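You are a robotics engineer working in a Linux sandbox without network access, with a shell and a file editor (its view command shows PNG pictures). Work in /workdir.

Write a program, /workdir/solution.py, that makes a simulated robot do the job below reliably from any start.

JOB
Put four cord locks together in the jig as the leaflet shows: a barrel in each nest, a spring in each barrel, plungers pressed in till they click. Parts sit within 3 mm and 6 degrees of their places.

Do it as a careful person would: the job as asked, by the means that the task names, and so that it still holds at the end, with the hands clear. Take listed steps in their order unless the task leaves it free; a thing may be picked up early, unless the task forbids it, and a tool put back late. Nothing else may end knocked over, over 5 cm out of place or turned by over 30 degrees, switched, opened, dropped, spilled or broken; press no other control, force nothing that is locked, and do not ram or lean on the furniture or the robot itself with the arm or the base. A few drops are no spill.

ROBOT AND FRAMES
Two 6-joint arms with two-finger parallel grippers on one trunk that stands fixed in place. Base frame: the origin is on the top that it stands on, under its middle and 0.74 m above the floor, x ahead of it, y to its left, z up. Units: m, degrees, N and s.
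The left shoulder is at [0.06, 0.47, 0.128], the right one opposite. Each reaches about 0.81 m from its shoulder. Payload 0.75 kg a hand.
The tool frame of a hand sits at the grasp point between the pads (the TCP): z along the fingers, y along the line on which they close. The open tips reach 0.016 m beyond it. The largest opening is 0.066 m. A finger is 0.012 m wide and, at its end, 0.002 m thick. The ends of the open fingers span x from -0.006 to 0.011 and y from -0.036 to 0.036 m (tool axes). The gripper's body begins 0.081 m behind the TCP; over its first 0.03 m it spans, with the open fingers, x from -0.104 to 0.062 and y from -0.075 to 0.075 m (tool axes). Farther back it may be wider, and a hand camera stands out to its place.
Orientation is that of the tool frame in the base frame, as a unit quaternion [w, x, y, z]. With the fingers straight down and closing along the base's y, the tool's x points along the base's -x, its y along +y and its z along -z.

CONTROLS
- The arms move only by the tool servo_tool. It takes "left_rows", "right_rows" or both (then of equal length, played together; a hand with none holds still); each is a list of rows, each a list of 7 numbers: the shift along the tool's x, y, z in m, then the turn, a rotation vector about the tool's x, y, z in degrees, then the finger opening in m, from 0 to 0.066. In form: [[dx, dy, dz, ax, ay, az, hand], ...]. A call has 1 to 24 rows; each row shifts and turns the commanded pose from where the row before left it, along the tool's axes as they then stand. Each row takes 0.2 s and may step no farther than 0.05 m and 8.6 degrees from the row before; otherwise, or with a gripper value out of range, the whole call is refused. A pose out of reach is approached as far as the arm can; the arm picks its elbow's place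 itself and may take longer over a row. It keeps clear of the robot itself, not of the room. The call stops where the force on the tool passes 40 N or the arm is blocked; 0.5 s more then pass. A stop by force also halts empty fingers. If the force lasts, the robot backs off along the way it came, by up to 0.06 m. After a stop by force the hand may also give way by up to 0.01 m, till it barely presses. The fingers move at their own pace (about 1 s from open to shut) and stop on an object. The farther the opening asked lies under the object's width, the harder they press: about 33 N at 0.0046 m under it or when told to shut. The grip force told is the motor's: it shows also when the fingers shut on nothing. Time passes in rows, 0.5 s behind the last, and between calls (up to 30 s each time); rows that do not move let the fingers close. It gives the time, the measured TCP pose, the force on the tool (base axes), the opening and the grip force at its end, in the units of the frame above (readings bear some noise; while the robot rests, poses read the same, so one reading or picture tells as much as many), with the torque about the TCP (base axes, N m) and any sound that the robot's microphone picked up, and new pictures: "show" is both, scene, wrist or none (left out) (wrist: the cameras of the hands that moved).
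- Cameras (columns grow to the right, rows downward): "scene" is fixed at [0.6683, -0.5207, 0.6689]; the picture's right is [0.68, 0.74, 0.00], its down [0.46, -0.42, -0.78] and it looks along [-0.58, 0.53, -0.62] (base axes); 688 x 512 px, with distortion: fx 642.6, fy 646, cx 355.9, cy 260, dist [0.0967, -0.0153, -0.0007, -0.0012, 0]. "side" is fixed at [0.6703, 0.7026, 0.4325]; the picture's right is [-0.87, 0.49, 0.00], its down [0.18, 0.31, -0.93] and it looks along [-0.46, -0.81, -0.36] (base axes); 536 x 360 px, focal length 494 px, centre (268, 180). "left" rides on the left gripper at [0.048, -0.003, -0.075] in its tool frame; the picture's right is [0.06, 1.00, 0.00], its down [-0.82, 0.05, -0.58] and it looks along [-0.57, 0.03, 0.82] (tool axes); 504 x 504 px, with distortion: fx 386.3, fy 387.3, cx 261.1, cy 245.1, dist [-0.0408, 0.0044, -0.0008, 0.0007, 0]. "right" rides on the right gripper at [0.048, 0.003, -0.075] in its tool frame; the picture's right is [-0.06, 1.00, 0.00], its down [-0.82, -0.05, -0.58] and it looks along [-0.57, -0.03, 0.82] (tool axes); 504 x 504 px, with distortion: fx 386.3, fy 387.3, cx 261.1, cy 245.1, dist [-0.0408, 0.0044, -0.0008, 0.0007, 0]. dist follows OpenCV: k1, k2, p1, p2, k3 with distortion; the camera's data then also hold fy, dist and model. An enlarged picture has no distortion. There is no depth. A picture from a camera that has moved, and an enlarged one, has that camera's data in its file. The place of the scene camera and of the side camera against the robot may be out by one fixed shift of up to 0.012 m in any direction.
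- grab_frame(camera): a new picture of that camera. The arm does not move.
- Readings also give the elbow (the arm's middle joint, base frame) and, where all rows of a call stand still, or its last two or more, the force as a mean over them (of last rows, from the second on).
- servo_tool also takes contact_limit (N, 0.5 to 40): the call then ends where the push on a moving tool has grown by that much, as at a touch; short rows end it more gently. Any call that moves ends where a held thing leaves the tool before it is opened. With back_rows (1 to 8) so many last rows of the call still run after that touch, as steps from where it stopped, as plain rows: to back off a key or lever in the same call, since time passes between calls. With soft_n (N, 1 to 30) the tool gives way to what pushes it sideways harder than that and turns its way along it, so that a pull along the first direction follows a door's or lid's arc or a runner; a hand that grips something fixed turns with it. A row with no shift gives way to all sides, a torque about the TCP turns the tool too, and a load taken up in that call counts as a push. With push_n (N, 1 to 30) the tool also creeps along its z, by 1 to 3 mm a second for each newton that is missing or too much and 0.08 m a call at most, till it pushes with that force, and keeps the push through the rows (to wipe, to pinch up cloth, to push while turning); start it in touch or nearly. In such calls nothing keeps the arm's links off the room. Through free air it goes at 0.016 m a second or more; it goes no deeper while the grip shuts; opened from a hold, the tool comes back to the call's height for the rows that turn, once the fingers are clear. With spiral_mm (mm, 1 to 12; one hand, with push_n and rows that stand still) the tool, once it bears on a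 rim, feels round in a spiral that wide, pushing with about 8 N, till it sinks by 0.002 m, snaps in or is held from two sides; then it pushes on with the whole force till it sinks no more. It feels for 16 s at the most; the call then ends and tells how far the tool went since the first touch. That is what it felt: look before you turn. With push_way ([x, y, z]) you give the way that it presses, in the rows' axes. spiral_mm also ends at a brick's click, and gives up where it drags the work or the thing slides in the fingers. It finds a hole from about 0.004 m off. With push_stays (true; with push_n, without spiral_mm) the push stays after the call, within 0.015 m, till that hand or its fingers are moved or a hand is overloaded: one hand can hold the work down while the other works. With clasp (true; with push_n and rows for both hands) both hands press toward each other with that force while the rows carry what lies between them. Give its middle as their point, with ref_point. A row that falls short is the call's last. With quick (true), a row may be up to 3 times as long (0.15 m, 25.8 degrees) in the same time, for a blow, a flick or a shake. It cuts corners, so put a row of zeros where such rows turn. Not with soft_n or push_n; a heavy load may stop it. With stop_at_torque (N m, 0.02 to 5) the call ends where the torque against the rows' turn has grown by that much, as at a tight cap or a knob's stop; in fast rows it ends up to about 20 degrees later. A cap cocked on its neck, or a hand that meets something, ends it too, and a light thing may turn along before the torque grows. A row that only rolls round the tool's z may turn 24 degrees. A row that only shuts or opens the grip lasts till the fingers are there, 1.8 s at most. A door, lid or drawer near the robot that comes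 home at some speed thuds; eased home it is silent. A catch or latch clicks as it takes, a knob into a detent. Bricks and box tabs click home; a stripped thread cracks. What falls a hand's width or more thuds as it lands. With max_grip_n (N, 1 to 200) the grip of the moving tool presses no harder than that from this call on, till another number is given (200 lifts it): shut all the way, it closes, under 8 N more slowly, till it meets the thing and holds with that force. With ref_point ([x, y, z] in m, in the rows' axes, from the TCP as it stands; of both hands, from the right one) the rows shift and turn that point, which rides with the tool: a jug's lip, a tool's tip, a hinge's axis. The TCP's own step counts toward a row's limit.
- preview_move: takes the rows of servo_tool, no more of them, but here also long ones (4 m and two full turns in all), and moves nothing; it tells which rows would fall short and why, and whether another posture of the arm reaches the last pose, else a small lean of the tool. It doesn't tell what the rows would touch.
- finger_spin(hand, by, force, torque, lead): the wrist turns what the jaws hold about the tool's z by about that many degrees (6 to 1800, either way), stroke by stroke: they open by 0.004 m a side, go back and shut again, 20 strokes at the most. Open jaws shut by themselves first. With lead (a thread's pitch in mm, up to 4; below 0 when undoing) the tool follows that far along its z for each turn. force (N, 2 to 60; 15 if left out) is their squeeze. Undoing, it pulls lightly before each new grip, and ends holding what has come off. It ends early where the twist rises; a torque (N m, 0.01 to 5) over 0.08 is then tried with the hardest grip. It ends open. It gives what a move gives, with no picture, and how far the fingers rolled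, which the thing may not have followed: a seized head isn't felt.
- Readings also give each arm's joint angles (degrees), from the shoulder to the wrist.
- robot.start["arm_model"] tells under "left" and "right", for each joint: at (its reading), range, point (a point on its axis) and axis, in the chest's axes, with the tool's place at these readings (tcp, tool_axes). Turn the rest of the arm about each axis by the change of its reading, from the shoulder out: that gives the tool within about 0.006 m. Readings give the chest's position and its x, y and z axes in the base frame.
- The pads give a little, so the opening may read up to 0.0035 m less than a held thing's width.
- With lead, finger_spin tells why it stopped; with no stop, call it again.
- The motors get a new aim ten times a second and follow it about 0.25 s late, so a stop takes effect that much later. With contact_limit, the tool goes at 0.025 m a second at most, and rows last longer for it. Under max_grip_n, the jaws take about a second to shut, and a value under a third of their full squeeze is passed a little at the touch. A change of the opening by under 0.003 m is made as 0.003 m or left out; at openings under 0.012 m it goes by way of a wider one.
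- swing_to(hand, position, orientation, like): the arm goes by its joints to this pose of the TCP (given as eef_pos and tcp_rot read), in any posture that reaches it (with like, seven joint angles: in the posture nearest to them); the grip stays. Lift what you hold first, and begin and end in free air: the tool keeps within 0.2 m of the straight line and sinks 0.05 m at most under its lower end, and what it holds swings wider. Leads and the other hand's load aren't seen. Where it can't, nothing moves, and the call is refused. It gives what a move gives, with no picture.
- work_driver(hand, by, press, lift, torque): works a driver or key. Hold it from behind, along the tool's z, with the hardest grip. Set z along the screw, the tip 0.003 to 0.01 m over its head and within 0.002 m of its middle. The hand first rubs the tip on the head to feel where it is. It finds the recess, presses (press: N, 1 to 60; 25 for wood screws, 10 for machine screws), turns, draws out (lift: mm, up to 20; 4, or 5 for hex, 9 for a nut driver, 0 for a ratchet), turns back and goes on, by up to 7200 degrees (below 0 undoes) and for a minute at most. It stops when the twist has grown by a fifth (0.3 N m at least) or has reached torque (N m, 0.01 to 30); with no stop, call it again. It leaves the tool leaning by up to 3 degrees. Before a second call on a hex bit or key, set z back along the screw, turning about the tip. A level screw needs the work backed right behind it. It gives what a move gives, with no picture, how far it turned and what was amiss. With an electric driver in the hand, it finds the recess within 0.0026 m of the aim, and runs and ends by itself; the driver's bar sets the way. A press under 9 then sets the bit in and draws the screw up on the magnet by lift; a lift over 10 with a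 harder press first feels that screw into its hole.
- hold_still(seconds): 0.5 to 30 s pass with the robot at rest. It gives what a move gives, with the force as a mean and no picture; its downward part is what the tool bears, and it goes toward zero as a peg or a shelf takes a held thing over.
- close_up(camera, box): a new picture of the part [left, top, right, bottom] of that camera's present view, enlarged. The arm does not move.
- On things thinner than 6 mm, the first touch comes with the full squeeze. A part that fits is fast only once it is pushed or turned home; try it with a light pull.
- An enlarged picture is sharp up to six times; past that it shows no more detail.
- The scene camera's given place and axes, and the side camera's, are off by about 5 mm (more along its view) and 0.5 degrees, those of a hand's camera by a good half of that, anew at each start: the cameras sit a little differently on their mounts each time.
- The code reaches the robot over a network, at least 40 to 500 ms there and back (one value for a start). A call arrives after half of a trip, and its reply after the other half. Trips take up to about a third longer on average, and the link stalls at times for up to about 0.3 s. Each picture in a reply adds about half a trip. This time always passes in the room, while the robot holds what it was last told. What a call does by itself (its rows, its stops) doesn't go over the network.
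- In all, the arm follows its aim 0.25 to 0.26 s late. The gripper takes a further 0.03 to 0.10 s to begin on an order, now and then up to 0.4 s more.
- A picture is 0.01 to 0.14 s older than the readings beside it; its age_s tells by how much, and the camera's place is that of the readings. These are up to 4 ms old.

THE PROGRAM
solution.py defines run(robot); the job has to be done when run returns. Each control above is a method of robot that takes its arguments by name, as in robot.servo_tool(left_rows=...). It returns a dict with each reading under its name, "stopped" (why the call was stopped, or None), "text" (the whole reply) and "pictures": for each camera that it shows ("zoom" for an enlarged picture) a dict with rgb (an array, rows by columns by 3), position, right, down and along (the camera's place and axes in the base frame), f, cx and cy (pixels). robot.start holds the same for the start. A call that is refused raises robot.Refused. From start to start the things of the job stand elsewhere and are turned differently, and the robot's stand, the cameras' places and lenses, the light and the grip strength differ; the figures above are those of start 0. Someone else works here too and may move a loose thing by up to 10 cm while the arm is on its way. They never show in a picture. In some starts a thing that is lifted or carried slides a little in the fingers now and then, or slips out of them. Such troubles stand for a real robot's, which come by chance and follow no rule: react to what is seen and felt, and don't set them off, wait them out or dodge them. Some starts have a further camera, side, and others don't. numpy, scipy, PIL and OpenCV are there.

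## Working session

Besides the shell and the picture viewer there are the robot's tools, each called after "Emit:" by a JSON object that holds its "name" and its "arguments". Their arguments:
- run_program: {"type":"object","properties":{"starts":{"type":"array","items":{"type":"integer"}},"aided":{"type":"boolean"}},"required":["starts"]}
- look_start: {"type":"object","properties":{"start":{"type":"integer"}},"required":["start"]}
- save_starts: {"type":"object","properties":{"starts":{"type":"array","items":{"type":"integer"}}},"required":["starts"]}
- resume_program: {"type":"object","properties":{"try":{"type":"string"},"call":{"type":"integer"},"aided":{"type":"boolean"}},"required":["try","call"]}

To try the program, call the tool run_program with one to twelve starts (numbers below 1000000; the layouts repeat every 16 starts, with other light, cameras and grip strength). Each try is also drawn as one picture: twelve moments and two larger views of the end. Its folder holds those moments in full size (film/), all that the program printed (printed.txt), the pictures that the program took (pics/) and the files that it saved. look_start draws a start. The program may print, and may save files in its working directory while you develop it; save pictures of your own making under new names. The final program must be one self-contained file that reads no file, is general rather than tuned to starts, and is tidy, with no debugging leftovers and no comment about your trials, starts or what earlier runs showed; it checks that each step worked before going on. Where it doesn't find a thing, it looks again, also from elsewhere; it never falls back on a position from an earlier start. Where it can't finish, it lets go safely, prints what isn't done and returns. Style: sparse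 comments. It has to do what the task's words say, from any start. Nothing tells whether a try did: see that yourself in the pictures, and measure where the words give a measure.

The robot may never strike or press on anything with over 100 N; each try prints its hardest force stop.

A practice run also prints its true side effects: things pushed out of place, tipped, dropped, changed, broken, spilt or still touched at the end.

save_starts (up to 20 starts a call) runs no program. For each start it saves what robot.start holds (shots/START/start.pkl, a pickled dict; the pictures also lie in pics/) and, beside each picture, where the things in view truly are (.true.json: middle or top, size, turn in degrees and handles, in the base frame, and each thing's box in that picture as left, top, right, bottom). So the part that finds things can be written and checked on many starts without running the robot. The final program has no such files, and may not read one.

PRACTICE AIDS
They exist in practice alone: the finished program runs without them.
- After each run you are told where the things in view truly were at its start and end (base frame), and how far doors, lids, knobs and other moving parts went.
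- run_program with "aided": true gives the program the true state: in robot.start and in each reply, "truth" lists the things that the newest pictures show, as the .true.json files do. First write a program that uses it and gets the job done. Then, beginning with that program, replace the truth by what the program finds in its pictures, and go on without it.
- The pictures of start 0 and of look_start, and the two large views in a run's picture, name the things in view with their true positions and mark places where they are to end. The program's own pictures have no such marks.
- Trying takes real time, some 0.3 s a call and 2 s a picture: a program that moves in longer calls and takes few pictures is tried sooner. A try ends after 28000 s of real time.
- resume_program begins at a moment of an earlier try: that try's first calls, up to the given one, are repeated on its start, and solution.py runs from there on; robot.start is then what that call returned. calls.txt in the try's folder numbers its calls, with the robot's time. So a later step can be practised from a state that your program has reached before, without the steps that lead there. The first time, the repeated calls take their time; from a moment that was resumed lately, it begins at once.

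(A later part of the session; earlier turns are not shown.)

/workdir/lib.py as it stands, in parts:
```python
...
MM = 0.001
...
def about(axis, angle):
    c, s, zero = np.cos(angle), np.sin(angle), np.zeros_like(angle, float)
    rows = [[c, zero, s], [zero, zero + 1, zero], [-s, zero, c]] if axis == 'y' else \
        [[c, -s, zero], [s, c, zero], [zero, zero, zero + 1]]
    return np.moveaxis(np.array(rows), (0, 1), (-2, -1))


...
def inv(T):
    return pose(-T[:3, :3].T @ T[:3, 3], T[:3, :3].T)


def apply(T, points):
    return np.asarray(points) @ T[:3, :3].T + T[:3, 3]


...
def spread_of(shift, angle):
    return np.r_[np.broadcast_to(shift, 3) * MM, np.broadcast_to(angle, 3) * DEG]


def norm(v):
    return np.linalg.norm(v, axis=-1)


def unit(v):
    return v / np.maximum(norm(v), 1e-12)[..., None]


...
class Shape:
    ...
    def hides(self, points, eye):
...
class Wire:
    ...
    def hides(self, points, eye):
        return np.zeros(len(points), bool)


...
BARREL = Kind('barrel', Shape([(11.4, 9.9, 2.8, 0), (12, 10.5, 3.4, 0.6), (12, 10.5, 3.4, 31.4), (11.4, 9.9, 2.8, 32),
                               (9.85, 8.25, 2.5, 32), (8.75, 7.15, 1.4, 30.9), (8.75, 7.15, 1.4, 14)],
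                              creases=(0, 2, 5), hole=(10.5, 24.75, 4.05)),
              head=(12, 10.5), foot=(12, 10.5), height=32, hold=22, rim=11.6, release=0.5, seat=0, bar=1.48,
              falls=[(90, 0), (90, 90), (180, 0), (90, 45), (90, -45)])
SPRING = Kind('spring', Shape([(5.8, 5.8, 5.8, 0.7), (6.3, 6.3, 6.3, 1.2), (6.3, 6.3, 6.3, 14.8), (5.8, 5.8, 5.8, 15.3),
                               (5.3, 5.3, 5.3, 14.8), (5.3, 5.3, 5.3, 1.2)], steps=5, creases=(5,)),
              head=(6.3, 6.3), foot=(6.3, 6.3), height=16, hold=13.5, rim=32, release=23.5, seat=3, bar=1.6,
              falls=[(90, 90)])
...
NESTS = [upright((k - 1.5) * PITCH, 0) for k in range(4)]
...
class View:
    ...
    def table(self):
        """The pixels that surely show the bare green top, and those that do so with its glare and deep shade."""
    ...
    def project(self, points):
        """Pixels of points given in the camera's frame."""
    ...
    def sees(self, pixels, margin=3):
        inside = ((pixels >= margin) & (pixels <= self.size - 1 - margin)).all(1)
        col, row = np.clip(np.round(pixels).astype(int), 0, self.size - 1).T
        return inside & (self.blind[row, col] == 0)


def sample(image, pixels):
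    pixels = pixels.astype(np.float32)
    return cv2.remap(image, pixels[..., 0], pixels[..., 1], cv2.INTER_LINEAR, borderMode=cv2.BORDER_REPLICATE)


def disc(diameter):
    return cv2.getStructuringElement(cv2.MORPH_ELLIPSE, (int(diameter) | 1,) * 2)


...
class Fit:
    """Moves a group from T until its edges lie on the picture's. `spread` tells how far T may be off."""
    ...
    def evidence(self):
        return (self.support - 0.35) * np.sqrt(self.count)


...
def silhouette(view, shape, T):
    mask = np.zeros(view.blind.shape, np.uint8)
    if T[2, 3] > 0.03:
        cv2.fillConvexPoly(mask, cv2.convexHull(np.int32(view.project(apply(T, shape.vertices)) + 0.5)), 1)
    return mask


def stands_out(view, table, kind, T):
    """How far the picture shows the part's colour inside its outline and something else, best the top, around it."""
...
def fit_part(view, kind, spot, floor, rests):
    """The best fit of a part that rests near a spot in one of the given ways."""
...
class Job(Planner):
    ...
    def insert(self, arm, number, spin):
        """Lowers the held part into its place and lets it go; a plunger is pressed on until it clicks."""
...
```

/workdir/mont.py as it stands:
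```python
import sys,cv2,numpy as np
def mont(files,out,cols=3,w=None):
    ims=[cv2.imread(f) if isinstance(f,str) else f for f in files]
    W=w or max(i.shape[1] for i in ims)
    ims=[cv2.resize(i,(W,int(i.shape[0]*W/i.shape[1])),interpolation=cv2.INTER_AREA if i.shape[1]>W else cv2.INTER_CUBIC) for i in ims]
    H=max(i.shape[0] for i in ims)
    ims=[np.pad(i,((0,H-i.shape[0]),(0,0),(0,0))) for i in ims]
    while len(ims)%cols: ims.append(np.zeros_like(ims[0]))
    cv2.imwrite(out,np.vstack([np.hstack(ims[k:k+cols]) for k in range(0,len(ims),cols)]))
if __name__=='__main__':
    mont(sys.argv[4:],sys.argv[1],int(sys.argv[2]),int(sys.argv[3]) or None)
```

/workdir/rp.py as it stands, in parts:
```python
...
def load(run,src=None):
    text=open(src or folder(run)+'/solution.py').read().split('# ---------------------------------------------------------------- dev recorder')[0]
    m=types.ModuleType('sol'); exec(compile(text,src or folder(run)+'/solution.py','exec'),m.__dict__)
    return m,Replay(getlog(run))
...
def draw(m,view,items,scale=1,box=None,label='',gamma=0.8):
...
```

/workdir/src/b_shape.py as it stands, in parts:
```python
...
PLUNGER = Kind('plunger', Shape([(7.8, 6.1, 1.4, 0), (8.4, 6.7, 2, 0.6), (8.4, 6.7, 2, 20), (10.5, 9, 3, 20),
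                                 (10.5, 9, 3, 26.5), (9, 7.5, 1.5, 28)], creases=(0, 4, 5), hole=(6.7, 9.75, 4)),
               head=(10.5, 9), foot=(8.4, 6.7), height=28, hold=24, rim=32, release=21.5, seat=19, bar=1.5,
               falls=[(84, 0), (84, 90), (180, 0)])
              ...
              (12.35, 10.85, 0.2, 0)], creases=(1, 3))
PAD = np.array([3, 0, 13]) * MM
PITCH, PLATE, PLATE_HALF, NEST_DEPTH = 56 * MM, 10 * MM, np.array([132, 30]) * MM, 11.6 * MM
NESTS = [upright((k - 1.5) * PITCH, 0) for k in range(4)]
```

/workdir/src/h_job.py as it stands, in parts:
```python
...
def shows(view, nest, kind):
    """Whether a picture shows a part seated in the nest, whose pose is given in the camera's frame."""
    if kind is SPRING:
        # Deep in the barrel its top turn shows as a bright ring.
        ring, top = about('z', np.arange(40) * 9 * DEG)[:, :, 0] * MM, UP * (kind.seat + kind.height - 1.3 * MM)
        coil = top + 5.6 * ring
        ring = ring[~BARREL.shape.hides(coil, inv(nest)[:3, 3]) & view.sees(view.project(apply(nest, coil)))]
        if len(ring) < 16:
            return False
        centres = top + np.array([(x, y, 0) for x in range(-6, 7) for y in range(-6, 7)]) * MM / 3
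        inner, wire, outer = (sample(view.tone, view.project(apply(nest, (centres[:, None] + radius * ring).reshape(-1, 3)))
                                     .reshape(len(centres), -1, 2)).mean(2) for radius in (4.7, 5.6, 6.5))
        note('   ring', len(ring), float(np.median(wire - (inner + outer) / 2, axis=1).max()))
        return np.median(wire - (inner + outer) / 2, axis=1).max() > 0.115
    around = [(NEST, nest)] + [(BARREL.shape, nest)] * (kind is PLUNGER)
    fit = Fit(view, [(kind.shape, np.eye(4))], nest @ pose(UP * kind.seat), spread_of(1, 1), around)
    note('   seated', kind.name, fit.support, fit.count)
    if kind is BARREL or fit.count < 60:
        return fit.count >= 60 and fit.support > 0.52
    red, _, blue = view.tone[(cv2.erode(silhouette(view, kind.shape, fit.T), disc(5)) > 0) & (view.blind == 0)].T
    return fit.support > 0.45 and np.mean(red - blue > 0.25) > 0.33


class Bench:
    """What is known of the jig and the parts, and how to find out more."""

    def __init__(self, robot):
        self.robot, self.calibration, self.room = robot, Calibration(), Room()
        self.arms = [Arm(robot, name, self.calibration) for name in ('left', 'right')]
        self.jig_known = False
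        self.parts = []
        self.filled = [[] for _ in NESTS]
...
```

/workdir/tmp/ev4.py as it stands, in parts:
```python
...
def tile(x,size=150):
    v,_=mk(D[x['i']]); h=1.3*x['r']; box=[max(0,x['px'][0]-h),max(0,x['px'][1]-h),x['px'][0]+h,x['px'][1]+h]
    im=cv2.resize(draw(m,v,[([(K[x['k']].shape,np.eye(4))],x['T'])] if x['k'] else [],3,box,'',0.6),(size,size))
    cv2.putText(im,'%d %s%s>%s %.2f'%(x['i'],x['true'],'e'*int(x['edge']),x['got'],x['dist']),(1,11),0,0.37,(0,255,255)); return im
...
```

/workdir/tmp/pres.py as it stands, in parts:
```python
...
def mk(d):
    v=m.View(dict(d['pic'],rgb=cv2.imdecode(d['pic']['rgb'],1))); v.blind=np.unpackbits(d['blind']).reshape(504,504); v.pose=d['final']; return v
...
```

```bash
cd /workdir && for s in 1; do echo == $s; grep -v "   lower" runs/020_start$s/notes.txt | cut -c1-130 | sed -n '/INJECTED DROP spring/,$p' | head -90; done; cat rp.py tmp/loose.py tmp/pics.py tmp/hu.py
```

```text
== 1
INJECTED DROP spring [244.78 157.86  78.84]
TROUBLE injected
lost spring
   ring 35 0.011
   ring 40 0.0321
   ring 40 0.0381
   ring 35 0.0258
fill spring 1 [5.67 2.15]
grip spring left 0.0114 0.0126 16.0997 [ 0.38 -1.23 -0.96  0.43  0.07 -0.03]
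   load 0.6252 0.6252 [-0.   -0.06 -0.24 -0.05  0.19 -0.  ]
insert spring left 1 26.6808 26.0183 3.1625 16.3666 76.4545
   ring 25 0.5713
fill spring 2 [5.58]
grip spring left 0.011 0.0126 24.0806 [-0.88  0.25 -0.3   0.05 -0.24  0.25]
   load 0.4321 0.6607 [ 0.11 -0.06  1.81 -0.43  1.15 -0.  ]
insert spring left 2 23.285 23.5 2.7613 23.4313 85.9067
   ring 40 0.6389
fill spring 3 []
fill spring 3 [24.88]
grip spring left 0.0112 0.0126 0.2671 [ 0.92 -0.53 -1.16  0.21  0.08  0.1 ]
   load 0.5659 0.5659 [-0.03  0.04 -0.94 -0.07 -0.45 -0.  ]
insert spring left 3 29.0684 25.6771 5.8913 0.6168 103.9381
TROUBLE the spring did not go in
   load 0.4949 0.4949 [ 0.03  0.24  0.46 -0.04 -0.13  0.01]
insert spring left 3 26.5131 25.2207 3.7924 0.3503 104.0751
TROUBLE the spring has not dropped
   load 0.3919 0.5603 [-0.05 -0.12 -2.38  0.11  1.98  0.01]
insert spring left 3 28.2876 27.9509 2.8367 1.7831 103.4356
TROUBLE the spring has not dropped
set down spring [228.   96.   -0.7] 0.0
   load 0.5075 0.5075 [-0.    0.04  0.16 -0.    0.01 -0.  ]
   ring 40 0.0086
   ring 40 0.0524
   ring 40 0.0437
   ring 40 0.0087
fill spring 3 [0.13]
TROUBLE the spring is not where it was seen
   ring 40 0.0492
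   ring 40 0.0179
   ring 40 0.0326
   ring 40 0.0588
fill spring 3 []
fill spring 3 [15.43]
TROUBLE the spring is not where it was seen
   ring 40 0.033
   ring 40 0.0108
   ring 40 0.0215
   ring 37 0.0536
fill spring 3 []
fill spring 3 [25.83]
grip spring left 0.0113 0.0126 3.4222 [ 1.26 -0.7  -1.5  -0.1  -0.01 -0.14]
set down spring [258.93  52.     6.3 ] 90.0
   load 0.7806 0.825 [ 0.1   0.05  0.16 -0.01  0.12  0.11]
fill spring 3 [25.41]
grip spring left 0.0 0.0126 0.1151 [-0.47  0.02 -0.09  0.19 -0.22  0.13]
TROUBLE the grip missed the spring
   ring 40 0.0339
   ring 40 0.0185
   ring 40 0.0103
   ring 39 0.0424
fill spring 3 [0.2]
grip spring left 0.0102 0.0126 0.0704 [ 0.44  0.52 -1.04 -0.12 -0.07 -0.01]
   load 0.5415 0.725 [-0.06 -0.14 -0.59 -0.17  5.25 -0.01]
   load 0.6835 0.6835 [-0.02  0.02  0.   -0.09 -0.03 -0.  ]
insert spring left 3 30.3974 25.7039 7.1935 5.2931 104.0268
TROUBLE the spring did not go in
   load 0.3702 0.5946 [ 0.    0.11  2.12 -0.13 -0.93  0.  ]
insert spring left 3 27.7888 23.5 6.8227 4.1464 103.6894
   ring 40 0.143
fill plunger 3 [5.94 6.35 3.71 6.23]
grip plunger left 0.0167 0.018 16.8873 [ 1.5  -0.02  0.44 -0.05  0.31 -0.18]
   load 0.663 0.663 [ 0.99  0.29 -0.78 -0.44  0.54  0.2 ]
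insert plunger left 3 42.2509 21.5 30.3223 17.2856 112.8492
TROUBLE the plunger did not go in
   load 0.6703 0.6703 [ 0.14 -0.17 -0.29 -0.32  1.42  0.19]
insert plunger left 3 42.482 21.5 30.113 18.5339 113.93
TROUBLE the plunger did not go in
   load 0.6657 0.6657 [-0.07  0.09 -0.12 -0.58  1.07  0.13]
insert plunger left 3 42.936 21.5 30.3633 20.0904 114.9684
TROUBLE the plunger did not go in
set down plunger [252. 144.   0.] 0.0
   load 0.5437 0.6345 [-1.11 -0.16  1.16 -0.03  1.89 -0.  ]
fill plunger 3 [5.94 6.35 6.23 0.51]
grip plunger left 0.0197 0.021 0.2658 [-0.82  0.22 -0.64 -0.01  0.14 -0.13]
INJECTED DROP plunger [246.8  136.18 111.29]
TROUBLE injected
lost plunger
   seated plunger 0.0 0
   seated plunger 0.4064 163
   seated plunger 0.4451 127
"""replay: ns,robot=load(run[,src]); then hook and ns['run'](robot)"""
import pickle,cv2,numpy as np,sys,glob,types,time
from mont import mont
np.set_printoptions(precision=2,suppress=True,linewidth=220)
class Refused(Exception): pass
class End(BaseException): pass
def unpack(r):
    r=dict(r); r['pictures']={k:{a:(cv2.imdecode(b,1) if a=='rgb' else b) for a,b in p.items()} for k,p in r.get('pictures',{}).items()}; return r
def folder(run): return sorted(glob.glob(f'/workdir/runs/{run}*'),key=len)[0]
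def getlog(run): return pickle.load(open(folder(run)+'/log.pkl','rb'))
class Replay:
    Refused=Refused
    def __init__(s,log,strict=True): s.log=log; s.n=0; s.start=unpack(log[0][2]); s.last=s.start; s.strict=strict; s.truth=things(s.start)
    def __getattr__(s,name):
        def call(**k):
            s.n+=1
            if s.n>=len(s.log): raise End('log ends')
            n,kk,r=s.log[s.n]
            if n!=name: raise End(f'diverged at {s.n}: {name} vs {n}')
            if isinstance(r,str): raise Refused(r)
            s.last=unpack(r); return s.last
        return call
def things(r):
    t=r.get('truth',[]); return t['things'] if isinstance(t,dict) else t
def load(run,src=None):
    text=open(src or folder(run)+'/solution.py').read().split('# ---------------------------------------------------------------- dev recorder')[0]
    m=types.ModuleType('sol'); exec(compile(text,src or folder(run)+'/solution.py','exec'),m.__dict__)
    return m,Replay(getlog(run))
def hook(owner,name,after=None,before=None):
    f=getattr(owner,name)
    def g(*a,**k):
        if before: before(*a,**k)
        r=f(*a,**k)
        if after: after(r,*a,**k)
        return r
    setattr(owner,name,g)
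def play(m,robot):
    try: m.run(robot)
    except (End,m.Trouble) as e: print("END",e)
def draw(m,view,items,scale=1,box=None,label='',gamma=0.8):
    im=cv2.resize((255*(view.rgb[...,::-1]/255.)**gamma).astype(np.uint8),None,fx=scale,fy=scale,interpolation=cv2.INTER_CUBIC)
    allp=[]
    for it in items:
        o=m.Outline(view,it[0],it[1],it[2] if len(it)>2 else (),spacing=3)
        px=o.pixels(it[1]); allp.append(px)
        for u,v in (px+0.5)*scale-0.5: cv2.circle(im,(int(u*16),int(v*16)),10,it[3] if len(it)>3 else (0,0,255),-1,cv2.LINE_AA,4)
    if box=='auto':
        p=np.concatenate(allp); c=(p.min(0)+p.max(0))/2; h=(p.max(0)-p.min(0)).max()/2+15
        box=[max(0,c[0]-h),max(0,c[1]-h),c[0]+h,c[1]+h]
    if box is not None: im=im[int(box[1]*scale):int(box[3]*scale),int(box[0]*scale):int(box[2]*scale)].copy()
    for k,l in enumerate(str(label).split('\n')):
        cv2.putText(im,l,(5,18+18*k),0,0.55,(0,0,0),3);cv2.putText(im,l,(5,18+18*k),0,0.55,(0,255,255),1)
    return im
def scatter(x,y,bad,title='',size=420):
    im=np.full((size,size,3),255,np.uint8); x,y=np.array(x,float),np.array(y,float)
    u=30+(x-x.min())/np.ptp(x)*(size-45); v=size-25-(y-y.min())/np.ptp(y)*(size-50)
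    for a,b,c in zip(u,v,bad): cv2.circle(im,(int(a),int(b)),2,(0,0,255) if c else (0,160,0),-1)
    cv2.putText(im,'%s x %.0f..%.0f y %.0f..%.0f'%(title,x.min(),x.max(),y.min(),y.max()),(5,14),0,0.45,(0,0,0)); return im
from rp import *
import sys
# loose, not-held parts whose pose changes
for run in sys.argv[1:]:
    log=getlog(run); known=[]
    for n,(nm,k,r) in enumerate(log):
        if isinstance(r,str): continue
        if 'left_eef_pos' in r: last=r
        for t in things(r):
            if 'cord lock' not in t['name'] and 'spring' not in t['name']: continue
            c=np.array(t['centre'])*1000
            held=any(np.linalg.norm(np.array(last[h+'_eef_pos'])*1000-c)<40 and 0.005<last[h+'_opening']<0.0235 for h in ('left','right'))
            if held or (abs(c[0]-125)<5 and -80<c[1]<130 and c[2]>19): continue
            if not any(nm2==t['name'] and np.linalg.norm(c2-c)<2.5 for nm2,c2 in known):
                known.append((t['name'],c))
                if n>60: print(run,n,t['name'],c,t.get('yaw'),t.get('tilt'))
print(t)
from rp import *
import sys
ims=[]
for key in sys.argv[1:]:
    run,ns=key.split(':'); log=getlog(run)
    for n in ns.split(','):
        im=list(unpack(log[int(n)][2])['pictures'].values())[0]['rgb'][...,::-1]; im=cv2.resize((255*(im/255.)**0.8).astype(np.uint8),(400,400)); cv2.putText(im,run[4:]+':'+n,(5,15),0,0.5,(0,255,255)); ims.append(im)
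w=min(4,len(ims)); ims+=[ims[0]*0]*(-len(ims)%w)
cv2.imwrite('tmp/o.png',np.vstack([np.hstack(ims[i:i+w]) for i in range(0,len(ims),w)]))
from rp import *
import sys
run=sys.argv[1]; lo,hi=int(sys.argv[2]),int(sys.argv[3])
ims=[]
m,robot=load(run); m.note=lambda *a:None
robot.log=robot.log[:hi]
last={}
def sj(r,s,arm,view):
    if robot.n<lo: return
    last['v']=(view,arm,r is not None and round(r.support,2))
    im=view.rgb[...,::-1].copy()
    for t in things(robot.last):
        if 'lock' in t['name'] or 'spring' in t['name']:
            p=m.apply(m.inv(view.pose),[t['centre']])
            cv2.circle(im,tuple(view.project(p)[0].astype(int).tolist()),14,(255,0,255),1)
    for n in m.NESTS: cv2.circle(im,tuple(view.project(m.apply(m.inv(view.pose)@s.calibration.jig()@n,[(0,0,0.01)]))[0].astype(int).tolist()),5,(0,0,255),-1)
    cv2.putText(im,'%d %s j%s s%d'%(robot.n,arm.name[0],last['v'][2],arm.sightings),(5,30),0,1,(0,255,255),2); ims.append(im)
def sp(r,s,arm,view,*a):
    if robot.n<lo or not ims: return
    cv2.putText(ims[-1],' '.join(p.kind.name[0] for p in r),(5,60),0,1,(0,255,255),2)
hook(m.Bench,'see_jig',after=sj); hook(m.Bench,'see_parts',after=sp)
play(m,robot); print(len(ims))
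mont(ims[:30],sys.argv[4],6,260)
```

```bash
cd /workdir
cat tmp/ev4.py; ls tmp/vs3; cat tmp/collect3.py 2>/dev/null; ls tmp/*.py | tr '\n' ' '
```

```text
from rp import *
import lib as m,os,sys,collections
from multiprocessing import Pool
from ev3 import mk,K
def views():
    D=[]
    for f in sorted(glob.glob('tmp/vs3/*.pkl')):
        ds=[d for d in pickle.load(open(f,'rb')) if any(t.get('tilt',0)>45 and t['centre'][2]<0.0185 and m.norm(np.array(t['centre'])-d['final'][:3,3])<0.38 and not (t['name'][-1]=='g' and t['tilt']>135) for t in d['truth'] if t['name'].split()[-1] in K)]
        near=lambda d:min(m.norm(np.array(t['centre'])-d['final'][:3,3]) for t in d['truth'] if t.get('tilt',0)>45)<0.2
        D+=[d for d in ds if near(d)][:18]+[d for d in ds if not near(d)][:14]
    return D
def cls(tilt): return 'U' if tilt<45 else 'L' if tilt<135 else 'D'
def one(i):
    d=D[i]; v,taken=mk(d); out=[]
    T=[(t['name'].split()[-1],np.array(t['centre']),t['yaw'],t.get('tilt',0)) for t in d['truth'] if t['name'].split()[-1] in K and t['centre'][2]<0.0185]
    P=m.find_parts(v,v.table[1],d["jig"],taken,[m.Part(K[k],t,ds) for k,t,ds in d['known']] if KNOWN else [],K[([t[0] for t in T if 45<t[3]<135]+['barrel'])[0]]); used=set()
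    for t in T:
        c=m.apply(m.inv(v.pose),[t[1]]); px=v.project(c); r=v.f[0]*0.02/c[0,2]
        near=[p for p in P if m.norm(p.middle[:2]-t[1][:2])<0.015]; used|={id(p) for p in near}
        if not near and not (v.sees(px+[(r,0),(-r,0),(0,r),(0,-r)],8).all() and m.norm(c[0])<0.38): continue
        p=near[0] if near else None
        out.append(dict(i=i,kind=t[0],true=cls(t[3]) if t[0]!='spring' or cls(t[3])=='L' else 'U',edge=t[0]=='barrel' and cls(t[3])=='L' and t[1][2]>0.0135,got=p and (cls(m.lean_of(p.T)/m.DEG) if p.kind.name==t[0] else p.kind.name),dist=m.norm(c[0]),px=px[0],r=r,T=p and m.inv(v.pose)@p.T,k=p and p.kind.name,score=p and p.score))
    for p in P:
        if id(p) not in used:
            c=m.apply(m.inv(v.pose),[p.middle]); out.append(dict(i=i,kind='none',true='-',edge=False,got=p.kind.name+cls(m.lean_of(p.T)/m.DEG),dist=p.distance,px=v.project(c)[0],r=v.f[0]*0.02/c[0,2],T=m.inv(v.pose)@p.T,k=p.kind.name,score=p.score))
    return out
def tile(x,size=150):
    v,_=mk(D[x['i']]); h=1.3*x['r']; box=[max(0,x['px'][0]-h),max(0,x['px'][1]-h),x['px'][0]+h,x['px'][1]+h]
    im=cv2.resize(draw(m,v,[([(K[x['k']].shape,np.eye(4))],x['T'])] if x['k'] else [],3,box,'',0.6),(size,size))
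    cv2.putText(im,'%d %s%s>%s %.2f'%(x['i'],x['true'],'e'*int(x['edge']),x['got'],x['dist']),(1,11),0,0.37,(0,255,255)); return im
if __name__=='__main__':
    KNOWN=int(sys.argv[1]); D=views(); t0=time.time()
    R=sum(Pool(2).map(one,range(len(D))),[]); pickle.dump(R,open('tmp/ev4.pkl','wb'))
    print(time.time()-t0,len(D))
    for k,c in sorted(collections.Counter((x['kind'],x['true']+'e'*int(x['edge']),'near' if x['dist']<0.2 else 'far',str(x['got'])) for x in R).items()): print(k,c)
    mont([tile(x) for x in R if x['true']!=x['got'] and x['kind']!='spring'][:70],'tmp/o.png',10,150)
019_start0.pkl
019_start1.pkl
019_start10.pkl
019_start13.pkl
019_start3.pkl
019_start31.pkl
019_start5.pkl
019_start9.pkl
from rp import *
import sys,os
os.makedirs('tmp/vs3',exist_ok=True)
for run in sys.argv[1:]:
    m,robot=load(run); m.note=lambda *a:None; D=[]
    def bef(s,arm,view,*a,**k):
        if not hasattr(s,'inj'): return
        jig=m.inv(view.pose)@s.calibration.jig(); taken=np.zeros_like(view.blind)
        for shape,T in [(shape,jig@place) for shape,place in s.jig_group()]+s.in_hand(arm): taken|=m.silhouette(view,shape,T)
        D.append(dict(run=run,n=robot.n,pic=robot.log[robot.n][2]['pictures'][arm.name],final=view.pose.copy(),blind=np.packbits(view.blind),taken=np.packbits(cv2.dilate(taken,m.disc(7))),
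                      truth=things(robot.last),known=[(p.kind.name,p.T.copy(),p.distance) for p in s.parts],jig=s.calibration.jig(),bare=np.packbits(s.room.bare),state=s.calibration.state.copy()))
    hook(m.Bench,'see_parts',before=bef)
    try: play(m,robot)
    except Exception as e: print('ERR',e)
    print(run,len(D),robot.n,len(robot.log),flush=True); pickle.dump(D,open(f'tmp/vs3/{run}.pkl','wb'))
tmp/calls.py tmp/collect.py tmp/collect2.py tmp/collect3.py tmp/cov.py tmp/crops.py tmp/diag1.py tmp/diag2.py tmp/ev1.py tmp/ev2.py tmp/ev3.py tmp/ev4.py tmp/ev4s.py tmp/ev5.py tmp/ev5s.py tmp/ev5v.py tmp/ev6.py tmp/exp.py tmp/exp1.py tmp/fits.py tmp/fr.py tmp/fr2.py tmp/fr3.py tmp/fr4.py tmp/fr5.py tmp/fs.py tmp/fs2.py tmp/g1.py tmp/g2.py tmp/gone.py tmp/grab.py tmp/hold.py tmp/hold2.py tmp/hole.py tmp/hov.py tmp/hu.py tmp/hunt.py tmp/ld.py tmp/ld2.py tmp/ld3.py tmp/lds.py tmp/leaf.py tmp/leant.py tmp/leant2.py tmp/loose.py tmp/low.py tmp/low2.py tmp/map.py tmp/mast.py tmp/mast2.py tmp/mem.py tmp/moves.py tmp/pics.py tmp/pl.py tmp/pr.py tmp/pr2.py tmp/pr3.py tmp/pr4.py tmp/pres.py tmp/pres2.py tmp/pres3.py tmp/pres4.py tmp/pres5.py tmp/probe.py tmp/reel.py tmp/rt.py tmp/s.py tmp/side.py tmp/side2.py tmp/sp.py tmp/st.py tmp/t.py tmp/t_b.py tmp/tx.py tmp/van.py tmp/wall.py 
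```

```bash
cd /workdir && (nohup ./py tmp/collect3.py 020_start3 020_start1 020_start31 020_start5 > tmp/c3a.txt 2>&1 &) ; (nohup ./py tmp/collect3.py 020_start9 020_start4 020_start13 020_start10 > tmp/c3b.txt 2>&1 &) ; cat tmp/pres5.py | head -50; cat tmp/collect2.py; ls -la tmp/vs2
```

```text
from rp import *
import lib as m, collections
sys.path.insert(0,'tmp'); import pres
m.note=lambda *a:None
R=pickle.load(open('tmp/pres.pkl','rb')); S={}
for f in glob.glob('tmp/vs2/*.pkl'):
    for d in pickle.load(open(f,'rb'))[1]: S[d['run'],d['n']]=d
c=collections.Counter()
for r in R:
    d=S[r[5],r[6]]; x=m.shows(pres.mk(d),d['T']@m.NESTS[r[7]],pres.K[r[0]]); c[r[0],r[1],bool(x),r[3]>=(25 if r[0]=='spring' else 60)]+=1
for k in sorted(c): print(k,c[k])
from rp import *
import sys,os
os.makedirs('tmp/vs2',exist_ok=True)
for run in sys.argv[1:]:
    m,robot=load(run); m.note=lambda *a:None
    robot.log=robot.log[:520] if run=='016_start12' else robot.log
    D=[]; G={}; S=[]
    def add(r,s,view,sure=True):
        if not sure: return
        pixels, sharp = s.shown(view, view.pose, s.cells.reshape(-1, 3))
        pixels, sharp = pixels.reshape(*s.bare.shape, 2), sharp.reshape(s.bare.shape)
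        G['g']=G.get('g',False)|m.ndimage.binary_opening((m.sample(m.table_mask(view).astype(np.float32), pixels) > 0.9) & (sharp > 0))
    def bef(s,arm,view,*a,**k):
        jig=m.inv(view.pose)@s.calibration.jig(); taken=np.zeros_like(view.blind)
        for shape,T in [(shape,jig@place) for shape,place in s.jig_group()]+s.in_hand(arm): taken|=m.silhouette(view,shape,T)
        D.append(dict(run=run,n=robot.n,pic=robot.log[robot.n][2]['pictures'][arm.name],final=view.pose.copy(),blind=np.packbits(view.blind),taken=np.packbits(cv2.dilate(taken,m.disc(7))),
                      truth=things(robot.last),known=[(p.kind.name,p.T.copy(),p.distance) for p in s.parts],jig=s.calibration.jig(),green=G['g'].copy(),bare=s.room.bare.copy()))
    def sj(r,s,arm,view):
        S.append(dict(run=run,n=robot.n,pic=robot.log[robot.n][2]['pictures'][arm.name],final=view.pose.copy(),blind=np.packbits(view.blind),T=None if r is None else r.T.copy(),
                      filled=[[k.name for k in f] for f in s.filled],truth=things(robot.last),load=arm.load and (arm.load.name,m.inv(arm.mount)@arm.hold),by=sys._getframe(2).f_code.co_name,jig=s.calibration.jig()))
    hook(m.Bench,'see_parts',before=bef); hook(m.Room,'add',after=add); hook(m.Bench,'see_jig',after=sj)
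    try: play(m,robot)
    except Exception as e: print('ERR',e)
    print(run,len(D),len(S),robot.n,len(robot.log),flush=True); pickle.dump((D,S),open(f'tmp/vs2/{run}.pkl','wb'))
total 273556
drwxr-xr-x 2 agent agent     4096 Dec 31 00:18 .
drwxr-xr-x 5 agent agent     4096 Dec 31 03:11 ..
-rw-r--r-- 1 agent agent 25582365 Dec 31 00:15 016_start10.pkl
-rw-r--r-- 1 agent agent 33854649 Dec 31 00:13 016_start12.pkl
-rw-r--r-- 1 agent agent 22974584 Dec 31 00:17 016_start13.pkl
-rw-r--r-- 1 agent agent 25395514 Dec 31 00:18 016_start15.pkl
-rw-r--r-- 1 agent agent 37951150 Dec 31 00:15 016_start18.pkl
-rw-r--r-- 1 agent agent 27543603 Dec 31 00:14 016_start20.pkl
-rw-r--r-- 1 agent agent 22925743 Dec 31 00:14 016_start3.pkl
-rw-r--r-- 1 agent agent 24723089 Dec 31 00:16 016_start30.pkl
-rw-r--r-- 1 agent agent 34852275 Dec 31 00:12 016_start6.pkl
-rw-r--r-- 1 agent agent 24287976 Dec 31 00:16 016_start7.pkl
```

```bash
cd /workdir && cat tmp/pres.py; cat > tmp/pres6.py <<'E'
from rp import *
import lib as m, collections
sys.path.insert(0,'tmp'); import pres
m.note=lambda *a:None
# blue cover test for barrels
def cover(view,nest):
    rim=np.array([(x,y,11.6) for x,y in [(x,s*14.2) for x in np.linspace(-14,14,15) for s in (1,-1)]+[(s*15.7,y) for y in np.linspace(-12,12,13) for s in (1,-1)]])*m.MM
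    px=view.project(m.apply(nest,rim)); ok=view.sees(px)
    eye=m.inv(nest)[:3,3]
    body=m.silhouette(view,m.BARREL.shape,nest); size=view.f[0]*m.MM/nest[2,3]
    inner=cv2.erode(body,m.disc(2*size+1)); outer=cv2.dilate(body,m.disc(2*size+1))
    c,r=np.clip(np.round(px).astype(int),0,503).T
    hid=ok&(inner[r,c]>0); free=ok&(outer[r,c]==0)
    blue=view.tone[r,c,2]-view.tone[r,c,0]
    return hid.sum(),free.sum(),(np.median(blue[hid]) if hid.any() else np.nan),(np.median(blue[free]) if free.any() else np.nan)
R=[]
for f in sorted(glob.glob('tmp/vs2/*.pkl')):
    for d in pickle.load(open(f,'rb'))[1]:
        if d['T'] is None or d['load']: continue
        v=pres.mk(d)
        for k in range(4):
            if len(d['filled'][k])>1: continue
            nest=d['T']@m.NESTS[k]
            if not 0.08<m.norm(nest[:3,3])<0.22: continue
            fit=m.Fit(v,[(m.BARREL.shape,np.eye(4))],nest,m.spread_of(1,1),[(m.NEST,nest)])
            if fit.count<60: continue
            R.append((len(d['filled'][k]),fit.support,*cover(v,nest),d['run'],d['n'],k))
pickle.dump(R,open('tmp/pres6.pkl','wb'))
for full in (0,1):
    A=np.array([r[1:6] for r in R if r[0]==full],float); ok=(A[:,1]>=6)&(A[:,2]>=6)
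    print(full,len(A),ok.sum()); print(np.nanpercentile(np.c_[A[ok],A[ok,3]/A[ok,4]],[0,1,5,50,95,99,100],axis=0))
    print('not ok',np.percentile(A[~ok,0],[0,5,50,95,100]) if (~ok).any() else '')
E
./py tmp/pres6.py
```

```text
from rp import *
import lib as m, collections
from multiprocessing import Pool
K={k.name:k for k in m.KINDS}
def mk(d):
    v=m.View(dict(d['pic'],rgb=cv2.imdecode(d['pic']['rgb'],1))); v.blind=np.unpackbits(d['blind']).reshape(504,504); v.pose=d['final']; return v
def one(f):
    out=[]
    for d in pickle.load(open(f,'rb'))[1]:
        if d['T'] is None or d['load']: continue
        v=mk(d)
        for n in range(4):
            if d['run']=='016_start6' and n==3 and d['n']>262: continue
            at=d['T']@m.NESTS[n]; have=d['filled'][n]; dist=m.norm(at[:3,3])
            if dist>0.27: continue
            for j,k in enumerate(m.KINDS):
                if len(have) not in (j,j+1): continue
                around=[(m.NEST,at)]+([(m.BARREL.shape,at)] if j else [])
                fit=m.Fit(v,[(k.shape,np.eye(4))],at@m.pose(m.UP*k.seat),m.spread_of(1,1),around)
                out.append((k.name,len(have)>j,fit.support,fit.count,dist,d['run'],d['n'],n,d['by']))
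    return out
if __name__=='__main__':
    R=sum(Pool(2).map(one,sorted(glob.glob('tmp/vs2/*.pkl'))),[]); pickle.dump(R,open('tmp/pres.pkl','wb'))
    for k in K:
        for pres in (1,0):
            for lo,hi in ((12,25),(25,60),(60,999)):
                s=[r[2] for r in R if r[0]==k and r[1]==pres and lo<=r[3]<hi]
                if s: print(k,pres,(lo,hi),len(s),np.percentile(s,[0,5,25,50,75,95,100]))
0 138 135
[[ 0.11  6.    7.    0.18  0.15  0.57]
 [ 0.15  9.   10.34  0.2   0.18  0.65]
 [ 0.18 13.   12.    0.3   0.3   0.81]
 [ 0.29 20.   29.    0.57  0.56  1.01]
 [ 0.38 27.   34.    0.84  0.84  1.14]
 [ 0.39 29.66 34.66  0.93  0.93  1.25]
 [ 0.43 33.   39.    0.96  0.94  1.35]]
not ok [0.33 0.33 0.38 0.41 0.41]
1 89 87
[[ 0.55  9.    7.   -0.13  0.19 -0.66]
 [ 0.62 10.72  7.   -0.13  0.22 -0.41]
 [ 0.68 12.    7.   -0.1   0.31 -0.25]
 [ 0.78 19.   25.    0.02  0.54  0.04]
 [ 0.88 25.1  33.7   0.13  0.82  0.16]
 [ 0.89 30.56 36.42  0.15  0.91  0.32]
 [ 0.9  34.   39.    0.16  0.92  0.39]]
not ok [0.72 0.72 0.75 0.79 0.79]
```

```bash
cd /workdir && python3 - <<'E'
p='src/h_job.py'; s=open(p).read()
old=s[s.index("    if kind is BARREL or fit.count < 60:"):s.index("class Bench:")]
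new='''    if fit.count < 60 or fit.support < 0.45:
        return False
    body, hue = silhouette(view, kind.shape, fit.T), view.tone[..., 0] - view.tone[..., 2]
    inside = (cv2.erode(body, disc(5)) > 0) & (view.blind == 0)
    if kind is PLUNGER:
        return np.mean(hue[inside] > 0.25) > 0.33
    # A barrel hides the far side of the nest's blue rim.
    pixels = view.project(apply(nest, np.concatenate(np.linspace(RIM, np.roll(RIM, 1, axis=0), 15))))
    col, row = np.round(pixels[view.sees(pixels)]).astype(int).T
    hidden, free = (-hue[row, col][where[row, col]] for where in (inside, cv2.dilate(body, disc(5)) == 0))
    return fit.support > 0.52 and min(len(hidden), len(free)) > 4 and np.median(hidden) < 0.5 * np.median(free)


'''
s=s.replace(old,new); open(p,'w').write(s)
p='src/b_shape.py'; s=open(p).read()
s=s.replace("PAD = np.array([3, 0, 13]) * MM\n","RIM = np.array([(15.7, 14.2, 11.6), (-15.7, 14.2, 11.6), (-15.7, -14.2, 11.6), (15.7, -14.2, 11.6)]) * MM\nPAD = np.array([3, 0, 13]) * MM\n"); open(p,'w').write(s)
E
./build.sh inj.py && ./py tmp/pres5.py; cat tmp/c3a.txt tmp/c3b.txt
```

```text
1702 lib.py
('barrel', False, False, False) 82
('barrel', False, False, True) 178
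('barrel', True, False, False) 65
('barrel', True, False, True) 3
('barrel', True, True, True) 88
('plunger', False, False, False) 61
('plunger', False, False, True) 76
('plunger', True, False, False) 31
('plunger', True, True, True) 76
('spring', False, False, False) 121
('spring', False, False, True) 35
('spring', True, False, False) 67
('spring', True, True, False) 27
('spring', True, True, True) 43
```

```bash
cd /workdir; sleep 500; cat tmp/c3a.txt tmp/c3b.txt
```

```text
Stopped: no spring could be put into nest 2
Not done: the spring in nest 1, the spring in nest 2, the plunger in nest 1, the plunger in nest 2, the plunger in nest 3, the plunger in nest 4
020_start3 61 1255 1256
Stopped: no plunger could be put into nest 4
Not done: the plunger in nest 1, the plunger in nest 2, the plunger in nest 3, the plunger in nest 4
020_start1 47 1434 1435
Stopped: no spring could be put into nest 4
Not done: the spring in nest 4, the plunger in nest 1, the plunger in nest 2, the plunger in nest 3, the plunger in nest 4
020_start9 53 1127 1128
Stopped: no plunger could be put into nest 4
Not done: the plunger in nest 1, the plunger in nest 2, the plunger in nest 3, the click in nest 4
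020_start4 31 901 902
```

```bash
cd /workdir && cat > tmp/ev7.py <<'E'
from rp import *
import lib as m,os,sys,collections
from multiprocessing import Pool
from ev3 import mk,K
def cases():
    C=[]
    for f in sorted(glob.glob('tmp/vs3/*.pkl')):
        for d in pickle.load(open(f,'rb')):
            for t in d['truth']:
                if t['name'][-1]!='g' or t['centre'][2]>0.0095 or t['centre'][2]<0: continue
                c=m.apply(m.inv(d['final']),[t['centre']])
                if m.norm(c[0])>0.33 or c[0,2]<0.05: continue
                v,_=mk(d); px=v.project(c); r=v.f[0]*0.012/c[0,2]
                if v.sees(px+[(r,0),(-r,0),(0,r),(0,-r)],8).all(): C.append(dict(d=d,t=t,px=px[0],r=r,dist=m.norm(c[0]),lying=45<t.get('tilt',0)<135))
    return C
def one(i):
    x=C[i]; v,_=mk(x['d']); spot=np.array(x['t']['centre'])
    fits=[m.fit_part(v,m.SPRING,spot,0,[r]) for r in m.SPRING.rests]
    return [f and (f.T,f.support,f.count,f.evidence()) for f in fits]
if __name__=='__main__':
    C=cases(); L=[c for c in C if c['lying']]; U=[c for c in C if not c['lying']]
    print(len(L),len(U),sum(c['dist']<0.2 for c in L),sum(c['dist']<0.2 for c in U))
    C=L+[c for c in U if c['dist']<0.2]+[c for c in U if c['dist']>=0.2][::3]
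    for c,f in zip(C,Pool(2).map(one,range(len(C)))): c['fits']=f
    pickle.dump(C,open('tmp/ev7.pkl','wb'))
    ims=[]
    for c in [c for c in C if c['dist']<0.2 and all(c['fits'])][:200:2][:48]:
        v,_=mk(c['d']); h=1.6*c['r']; box=[max(0,c['px'][0]-h),max(0,c['px'][1]-h),c['px'][0]+h,c['px'][1]+h]
        g=[(m.SPRING.shape,np.eye(4))]
        im=cv2.resize(draw(m,v,[(g,c['fits'][0][0],(),(0,0,255)),(g,c['fits'][1][0],(),(255,255,0))],4,box,'',0.6),(185,185))
        cv2.putText(im,'%s U%.1f L%.1f'%('UL'[c['lying']],c['fits'][0][3],c['fits'][1][3]),(1,11),0,0.42,(0,255,255)); ims.append(im)
    mont(ims,'tmp/o.png',8,185)
    print(collections.Counter((c['lying'],c['dist']<0.2,c['fits'][1][3]>c['fits'][0][3]+0.4) for c in C if all(c['fits'])))
E
sleep 200; cat tmp/c3a.txt tmp/c3b.txt | grep 020_; time PYTHONPATH=$PYTHONPATH:tmp ./py tmp/ev7.py
```

```text
020_start3 61 1255 1256
020_start1 47 1434 1435
020_start31 104 1028 1029
020_start9 53 1127 1128
020_start4 31 901 902
020_start13 93 717 718
92 286 83 72
Counter({(False, np.True_, np.False_): 71, (False, np.False_, np.False_): 62, (True, np.True_, np.True_): 42, (True, np.True_, np.False_): 41, (False, np.False_, np.True_): 10, (True, np.False_, np.True_): 9, (False, np.True_, np.True_): 1})
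real	0m55.972s
user	0m41.931s
sys	0m5.346s
```

View /workdir/tmp/o.png

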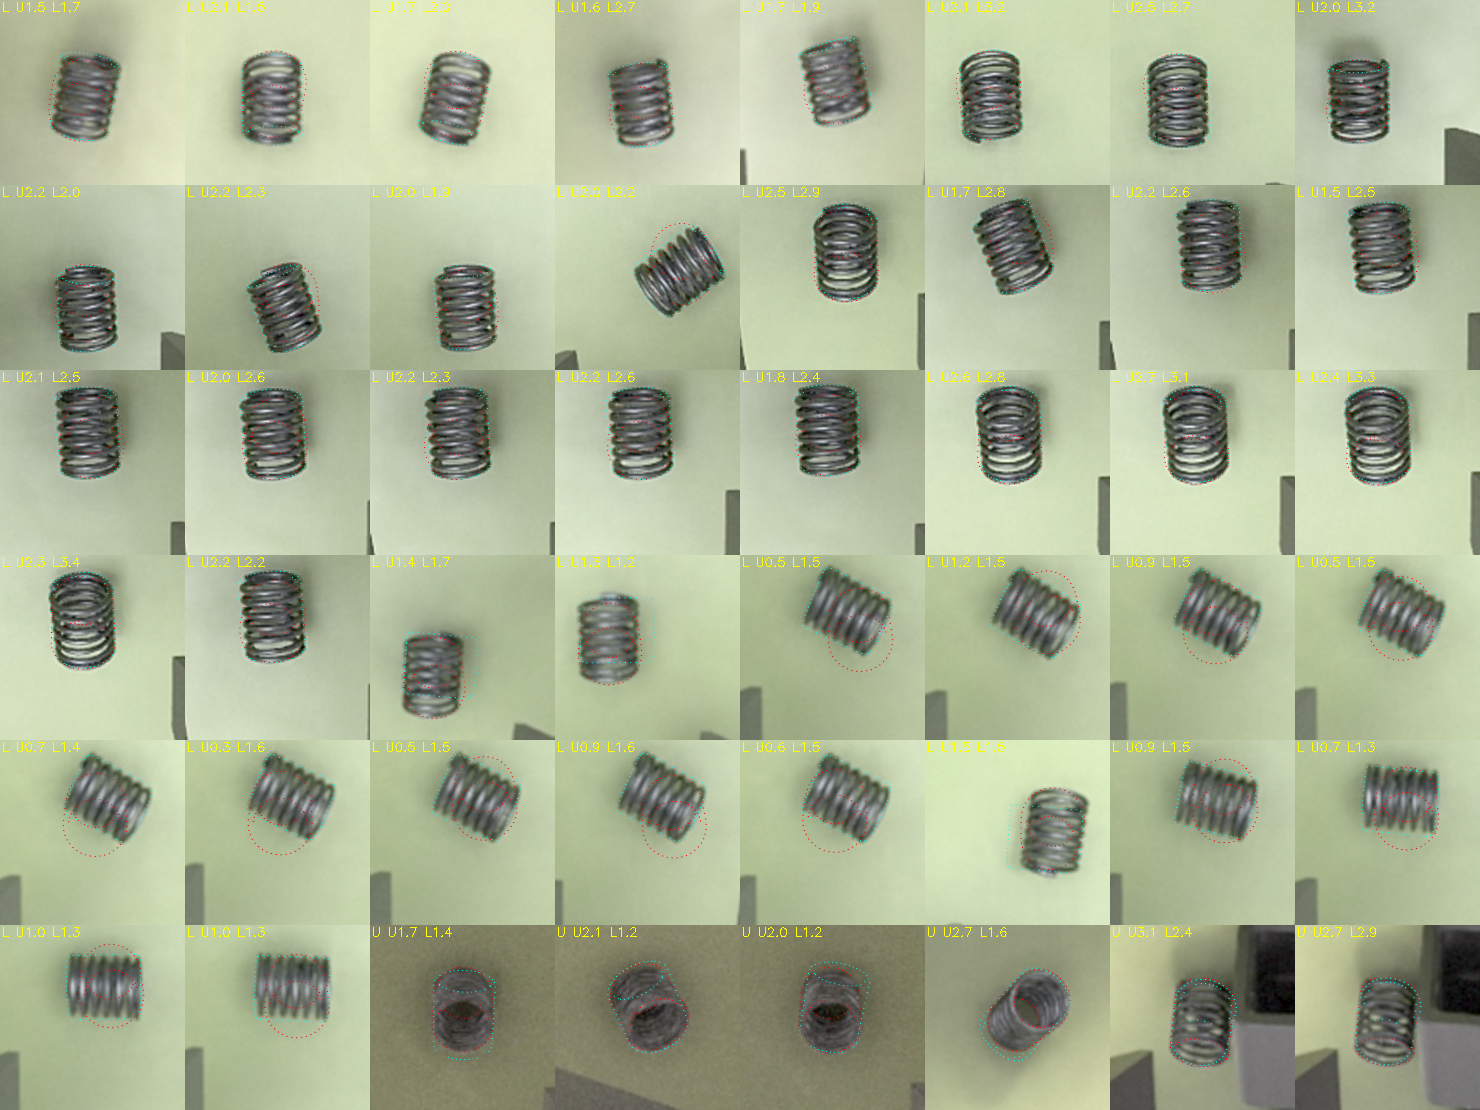

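```bash
cd /workdir && cat > tmp/ev8.py <<'E'
from rp import *
import lib as m,os,sys,collections
from multiprocessing import Pool
from ev3 import mk,K
MM,DEG=m.MM,m.DEG
def grain(view,T):
    ring=m.about('z',np.arange(36)*10*DEG)
    points=(ring[:,:,0]*5.8+m.UP*np.arange(1,16)[:,None,None]).reshape(-1,3)*MM
    along=np.tile(ring[:,:,1],(15,1))
    eye=m.inv(T)[:3,3]
    keep=~m.SPRING.shape.hides(points*(1.1,1.1,1),eye) if 0 else ((points*(1,1,0)*(eye-points)).sum(1)>0)
    px=view.project(m.apply(T,points)); t=view.project(m.apply(T,points+along*1e-4))-px; w=m.norm(t); t=m.unit(t)*0.7
    n=np.c_[t[:,1],-t[:,0]]
    g=view.tone[...,1]
    a,b=((m.sample(g,(px+d)[None])-m.sample(g,(px-d)[None]))[0]**2 for d in (n,t))
    return ((a-b)/(a+b+0.05**2))[keep].mean(), ((a-b)/(a+b+0.05**2))[keep]@w[keep]/w[keep].sum(), (a-b)[keep].sum()/(a+b)[keep].sum(),((a-b)/(a+b+0.05**2)).mean()
def one(i):
    c=C[i]; v,_=mk(c['d']); return [grain(v,f[0]) for f in c['fits']]+[[m.stands_out(v,v.table[1],m.SPRING,f[0]) for f in c['fits']]]
C=[c for c in pickle.load(open('tmp/ev7.pkl','rb')) if all(c['fits'])]
G=Pool(2).map(one,range(len(C)))
for near in (1,0):
  for ly in (0,1):
    A=np.array([[*np.subtract(g[1],g[0]),g[2][1]-g[2][0],c['fits'][1][3]-c['fits'][0][3]] for g,c in zip(G,C) if c['lying']==ly and (c['dist']<0.2)==near])
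    print('near',near,'lying',ly,len(A)); print(np.percentile(A,[0,5,25,50,75,95,100],axis=0).T)
E
./py tmp/ev8.py
```

```text
near 1 lying 0 72
[[  nan   nan   nan   nan   nan   nan   nan]
 [  nan   nan   nan   nan   nan   nan   nan]
 [  nan   nan   nan   nan   nan   nan   nan]
 [-0.76 -0.42 -0.16 -0.07 -0.02  0.02  0.09]
 [-0.84 -0.22 -0.09 -0.01  0.01  0.03  0.46]
 [-3.02 -2.87 -1.96 -1.2  -0.65 -0.2   0.66]]
near 1 lying 1 83
[[-0.42 -0.18  0.02  0.14  0.23  0.31  0.49]
 [-0.42 -0.14  0.1   0.17  0.26  0.37  0.58]
 [-0.7  -0.39 -0.03  0.08  0.19  0.29  0.75]
 [-0.48 -0.25 -0.01  0.04  0.09  0.15  0.37]
 [-0.35 -0.25  0.01  0.07  0.18  0.47  0.61]
 [-0.56 -0.23  0.18  0.43  0.77  1.14  1.71]]
near 0 lying 0 72
[[-0.88 -0.58 -0.42 -0.21 -0.09  0.05  0.22]
 [-0.82 -0.53 -0.37 -0.18 -0.1   0.06  0.23]
 [-1.   -0.86 -0.68 -0.43 -0.25  0.01  0.32]
 [-0.74 -0.56 -0.38 -0.23 -0.06  0.03  0.07]
 [-0.44 -0.32 -0.2  -0.11 -0.03  0.01  0.26]
 [-1.31 -1.14 -0.67 -0.23  0.17  0.83  1.32]]
near 0 lying 1 9
[[-0.71 -0.68 -0.59 -0.3  -0.3  -0.19 -0.17]
 [-0.67 -0.63 -0.49 -0.35 -0.28 -0.23 -0.22]
 [-0.83 -0.76 -0.57 -0.38 -0.31 -0.13 -0.1 ]
 [-0.6  -0.57 -0.46 -0.44 -0.29 -0.14 -0.13]
 [-0.02 -0.    0.06  0.09  0.21  0.36  0.44]
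 [ 0.6   0.61  0.71  0.93  0.99  1.19  1.3 ]]/workdir/tmp/ev8.py:16: RuntimeWarning: Mean of empty slice.
  return ((a-b)/(a+b+0.05**2))[keep].mean(), ((a-b)/(a+b+0.05**2))[keep]@w[keep]/w[keep].sum(), (a-b)[keep].sum()/(a+b)[keep].sum(),((a-b)/(a+b+0.05**2)).mean()
numpy/_core/_methods.py:144: RuntimeWarning: invalid value encountered in divide
  ret = ret.dtype.type(ret / rcount)
/workdir/tmp/ev8.py:16: RuntimeWarning: invalid value encountered in scalar divide
  return ((a-b)/(a+b+0.05**2))[keep].mean(), ((a-b)/(a+b+0.05**2))[keep]@w[keep]/w[keep].sum(), (a-b)[keep].sum()/(a+b)[keep].sum(),((a-b)/(a+b+0.05**2)).mean()
```

```bash
cd /workdir && cat >> tmp/ev8.py <<'E'
X=np.nan_to_num(np.array([[*np.subtract(g[1],g[0]),g[2][1]-g[2][0],c['fits'][1][3]-c['fits'][0][3],c['fits'][1][1]-c['fits'][0][1]] for g,c in zip(G,C)]))
y=np.array([c['lying'] for c in C]); d=np.array([c['dist'] for c in C])
from scipy.optimize import minimize
for cols in ([5],[6],[4,5],[4,6],[1,5],[1,4,5],[1,4,6],[0,1,2,3,4,5,6]):
    F=np.c_[X[:,cols],np.ones(len(X)),d>0.2]
    w=minimize(lambda w:np.logaddexp(0,-(2*y-1)*(F@w)).sum()+0.01*w@w,np.zeros(F.shape[1])).x
    bad=(F@w>0)!=y
    print(cols,w,'errors near L,U',(bad&y&(d<0.2)).sum(),(bad&~y&(d<0.2)).sum(),'far',(bad&y&(d>0.2)).sum(),(bad&~y&(d>0.2)).sum())
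E
./py tmp/ev8.py 2>/dev/null | tail -8
```

```text
[5] [ 4.92  1.19 -5.67] errors near L,U 4 5 far 4 3
[6] [25.31  0.49 -5.94] errors near L,U 3 4 far 3 2
[4, 5] [ 2.11  4.75  1.21 -5.59] errors near L,U 5 4 far 4 3
[4, 6] [ 2.29 24.35  0.51 -5.78] errors near L,U 5 4 far 3 2
[1, 5] [ 2.43  4.82  1.21 -4.74] errors near L,U 5 3 far 6 3
[1, 4, 5] [ 2.08  1.27  4.72  1.22 -4.81] errors near L,U 5 4 far 4 3
[1, 4, 6] [ 2.48  1.32 23.91  0.54 -4.85] errors near L,U 3 3 far 3 3
[0, 1, 2, 3, 4, 5, 6] [ 0.3  -2.14  8.97 -9.7   2.17  2.86 11.59  1.95 -6.67] errors near L,U 2 3 far 3 1
```

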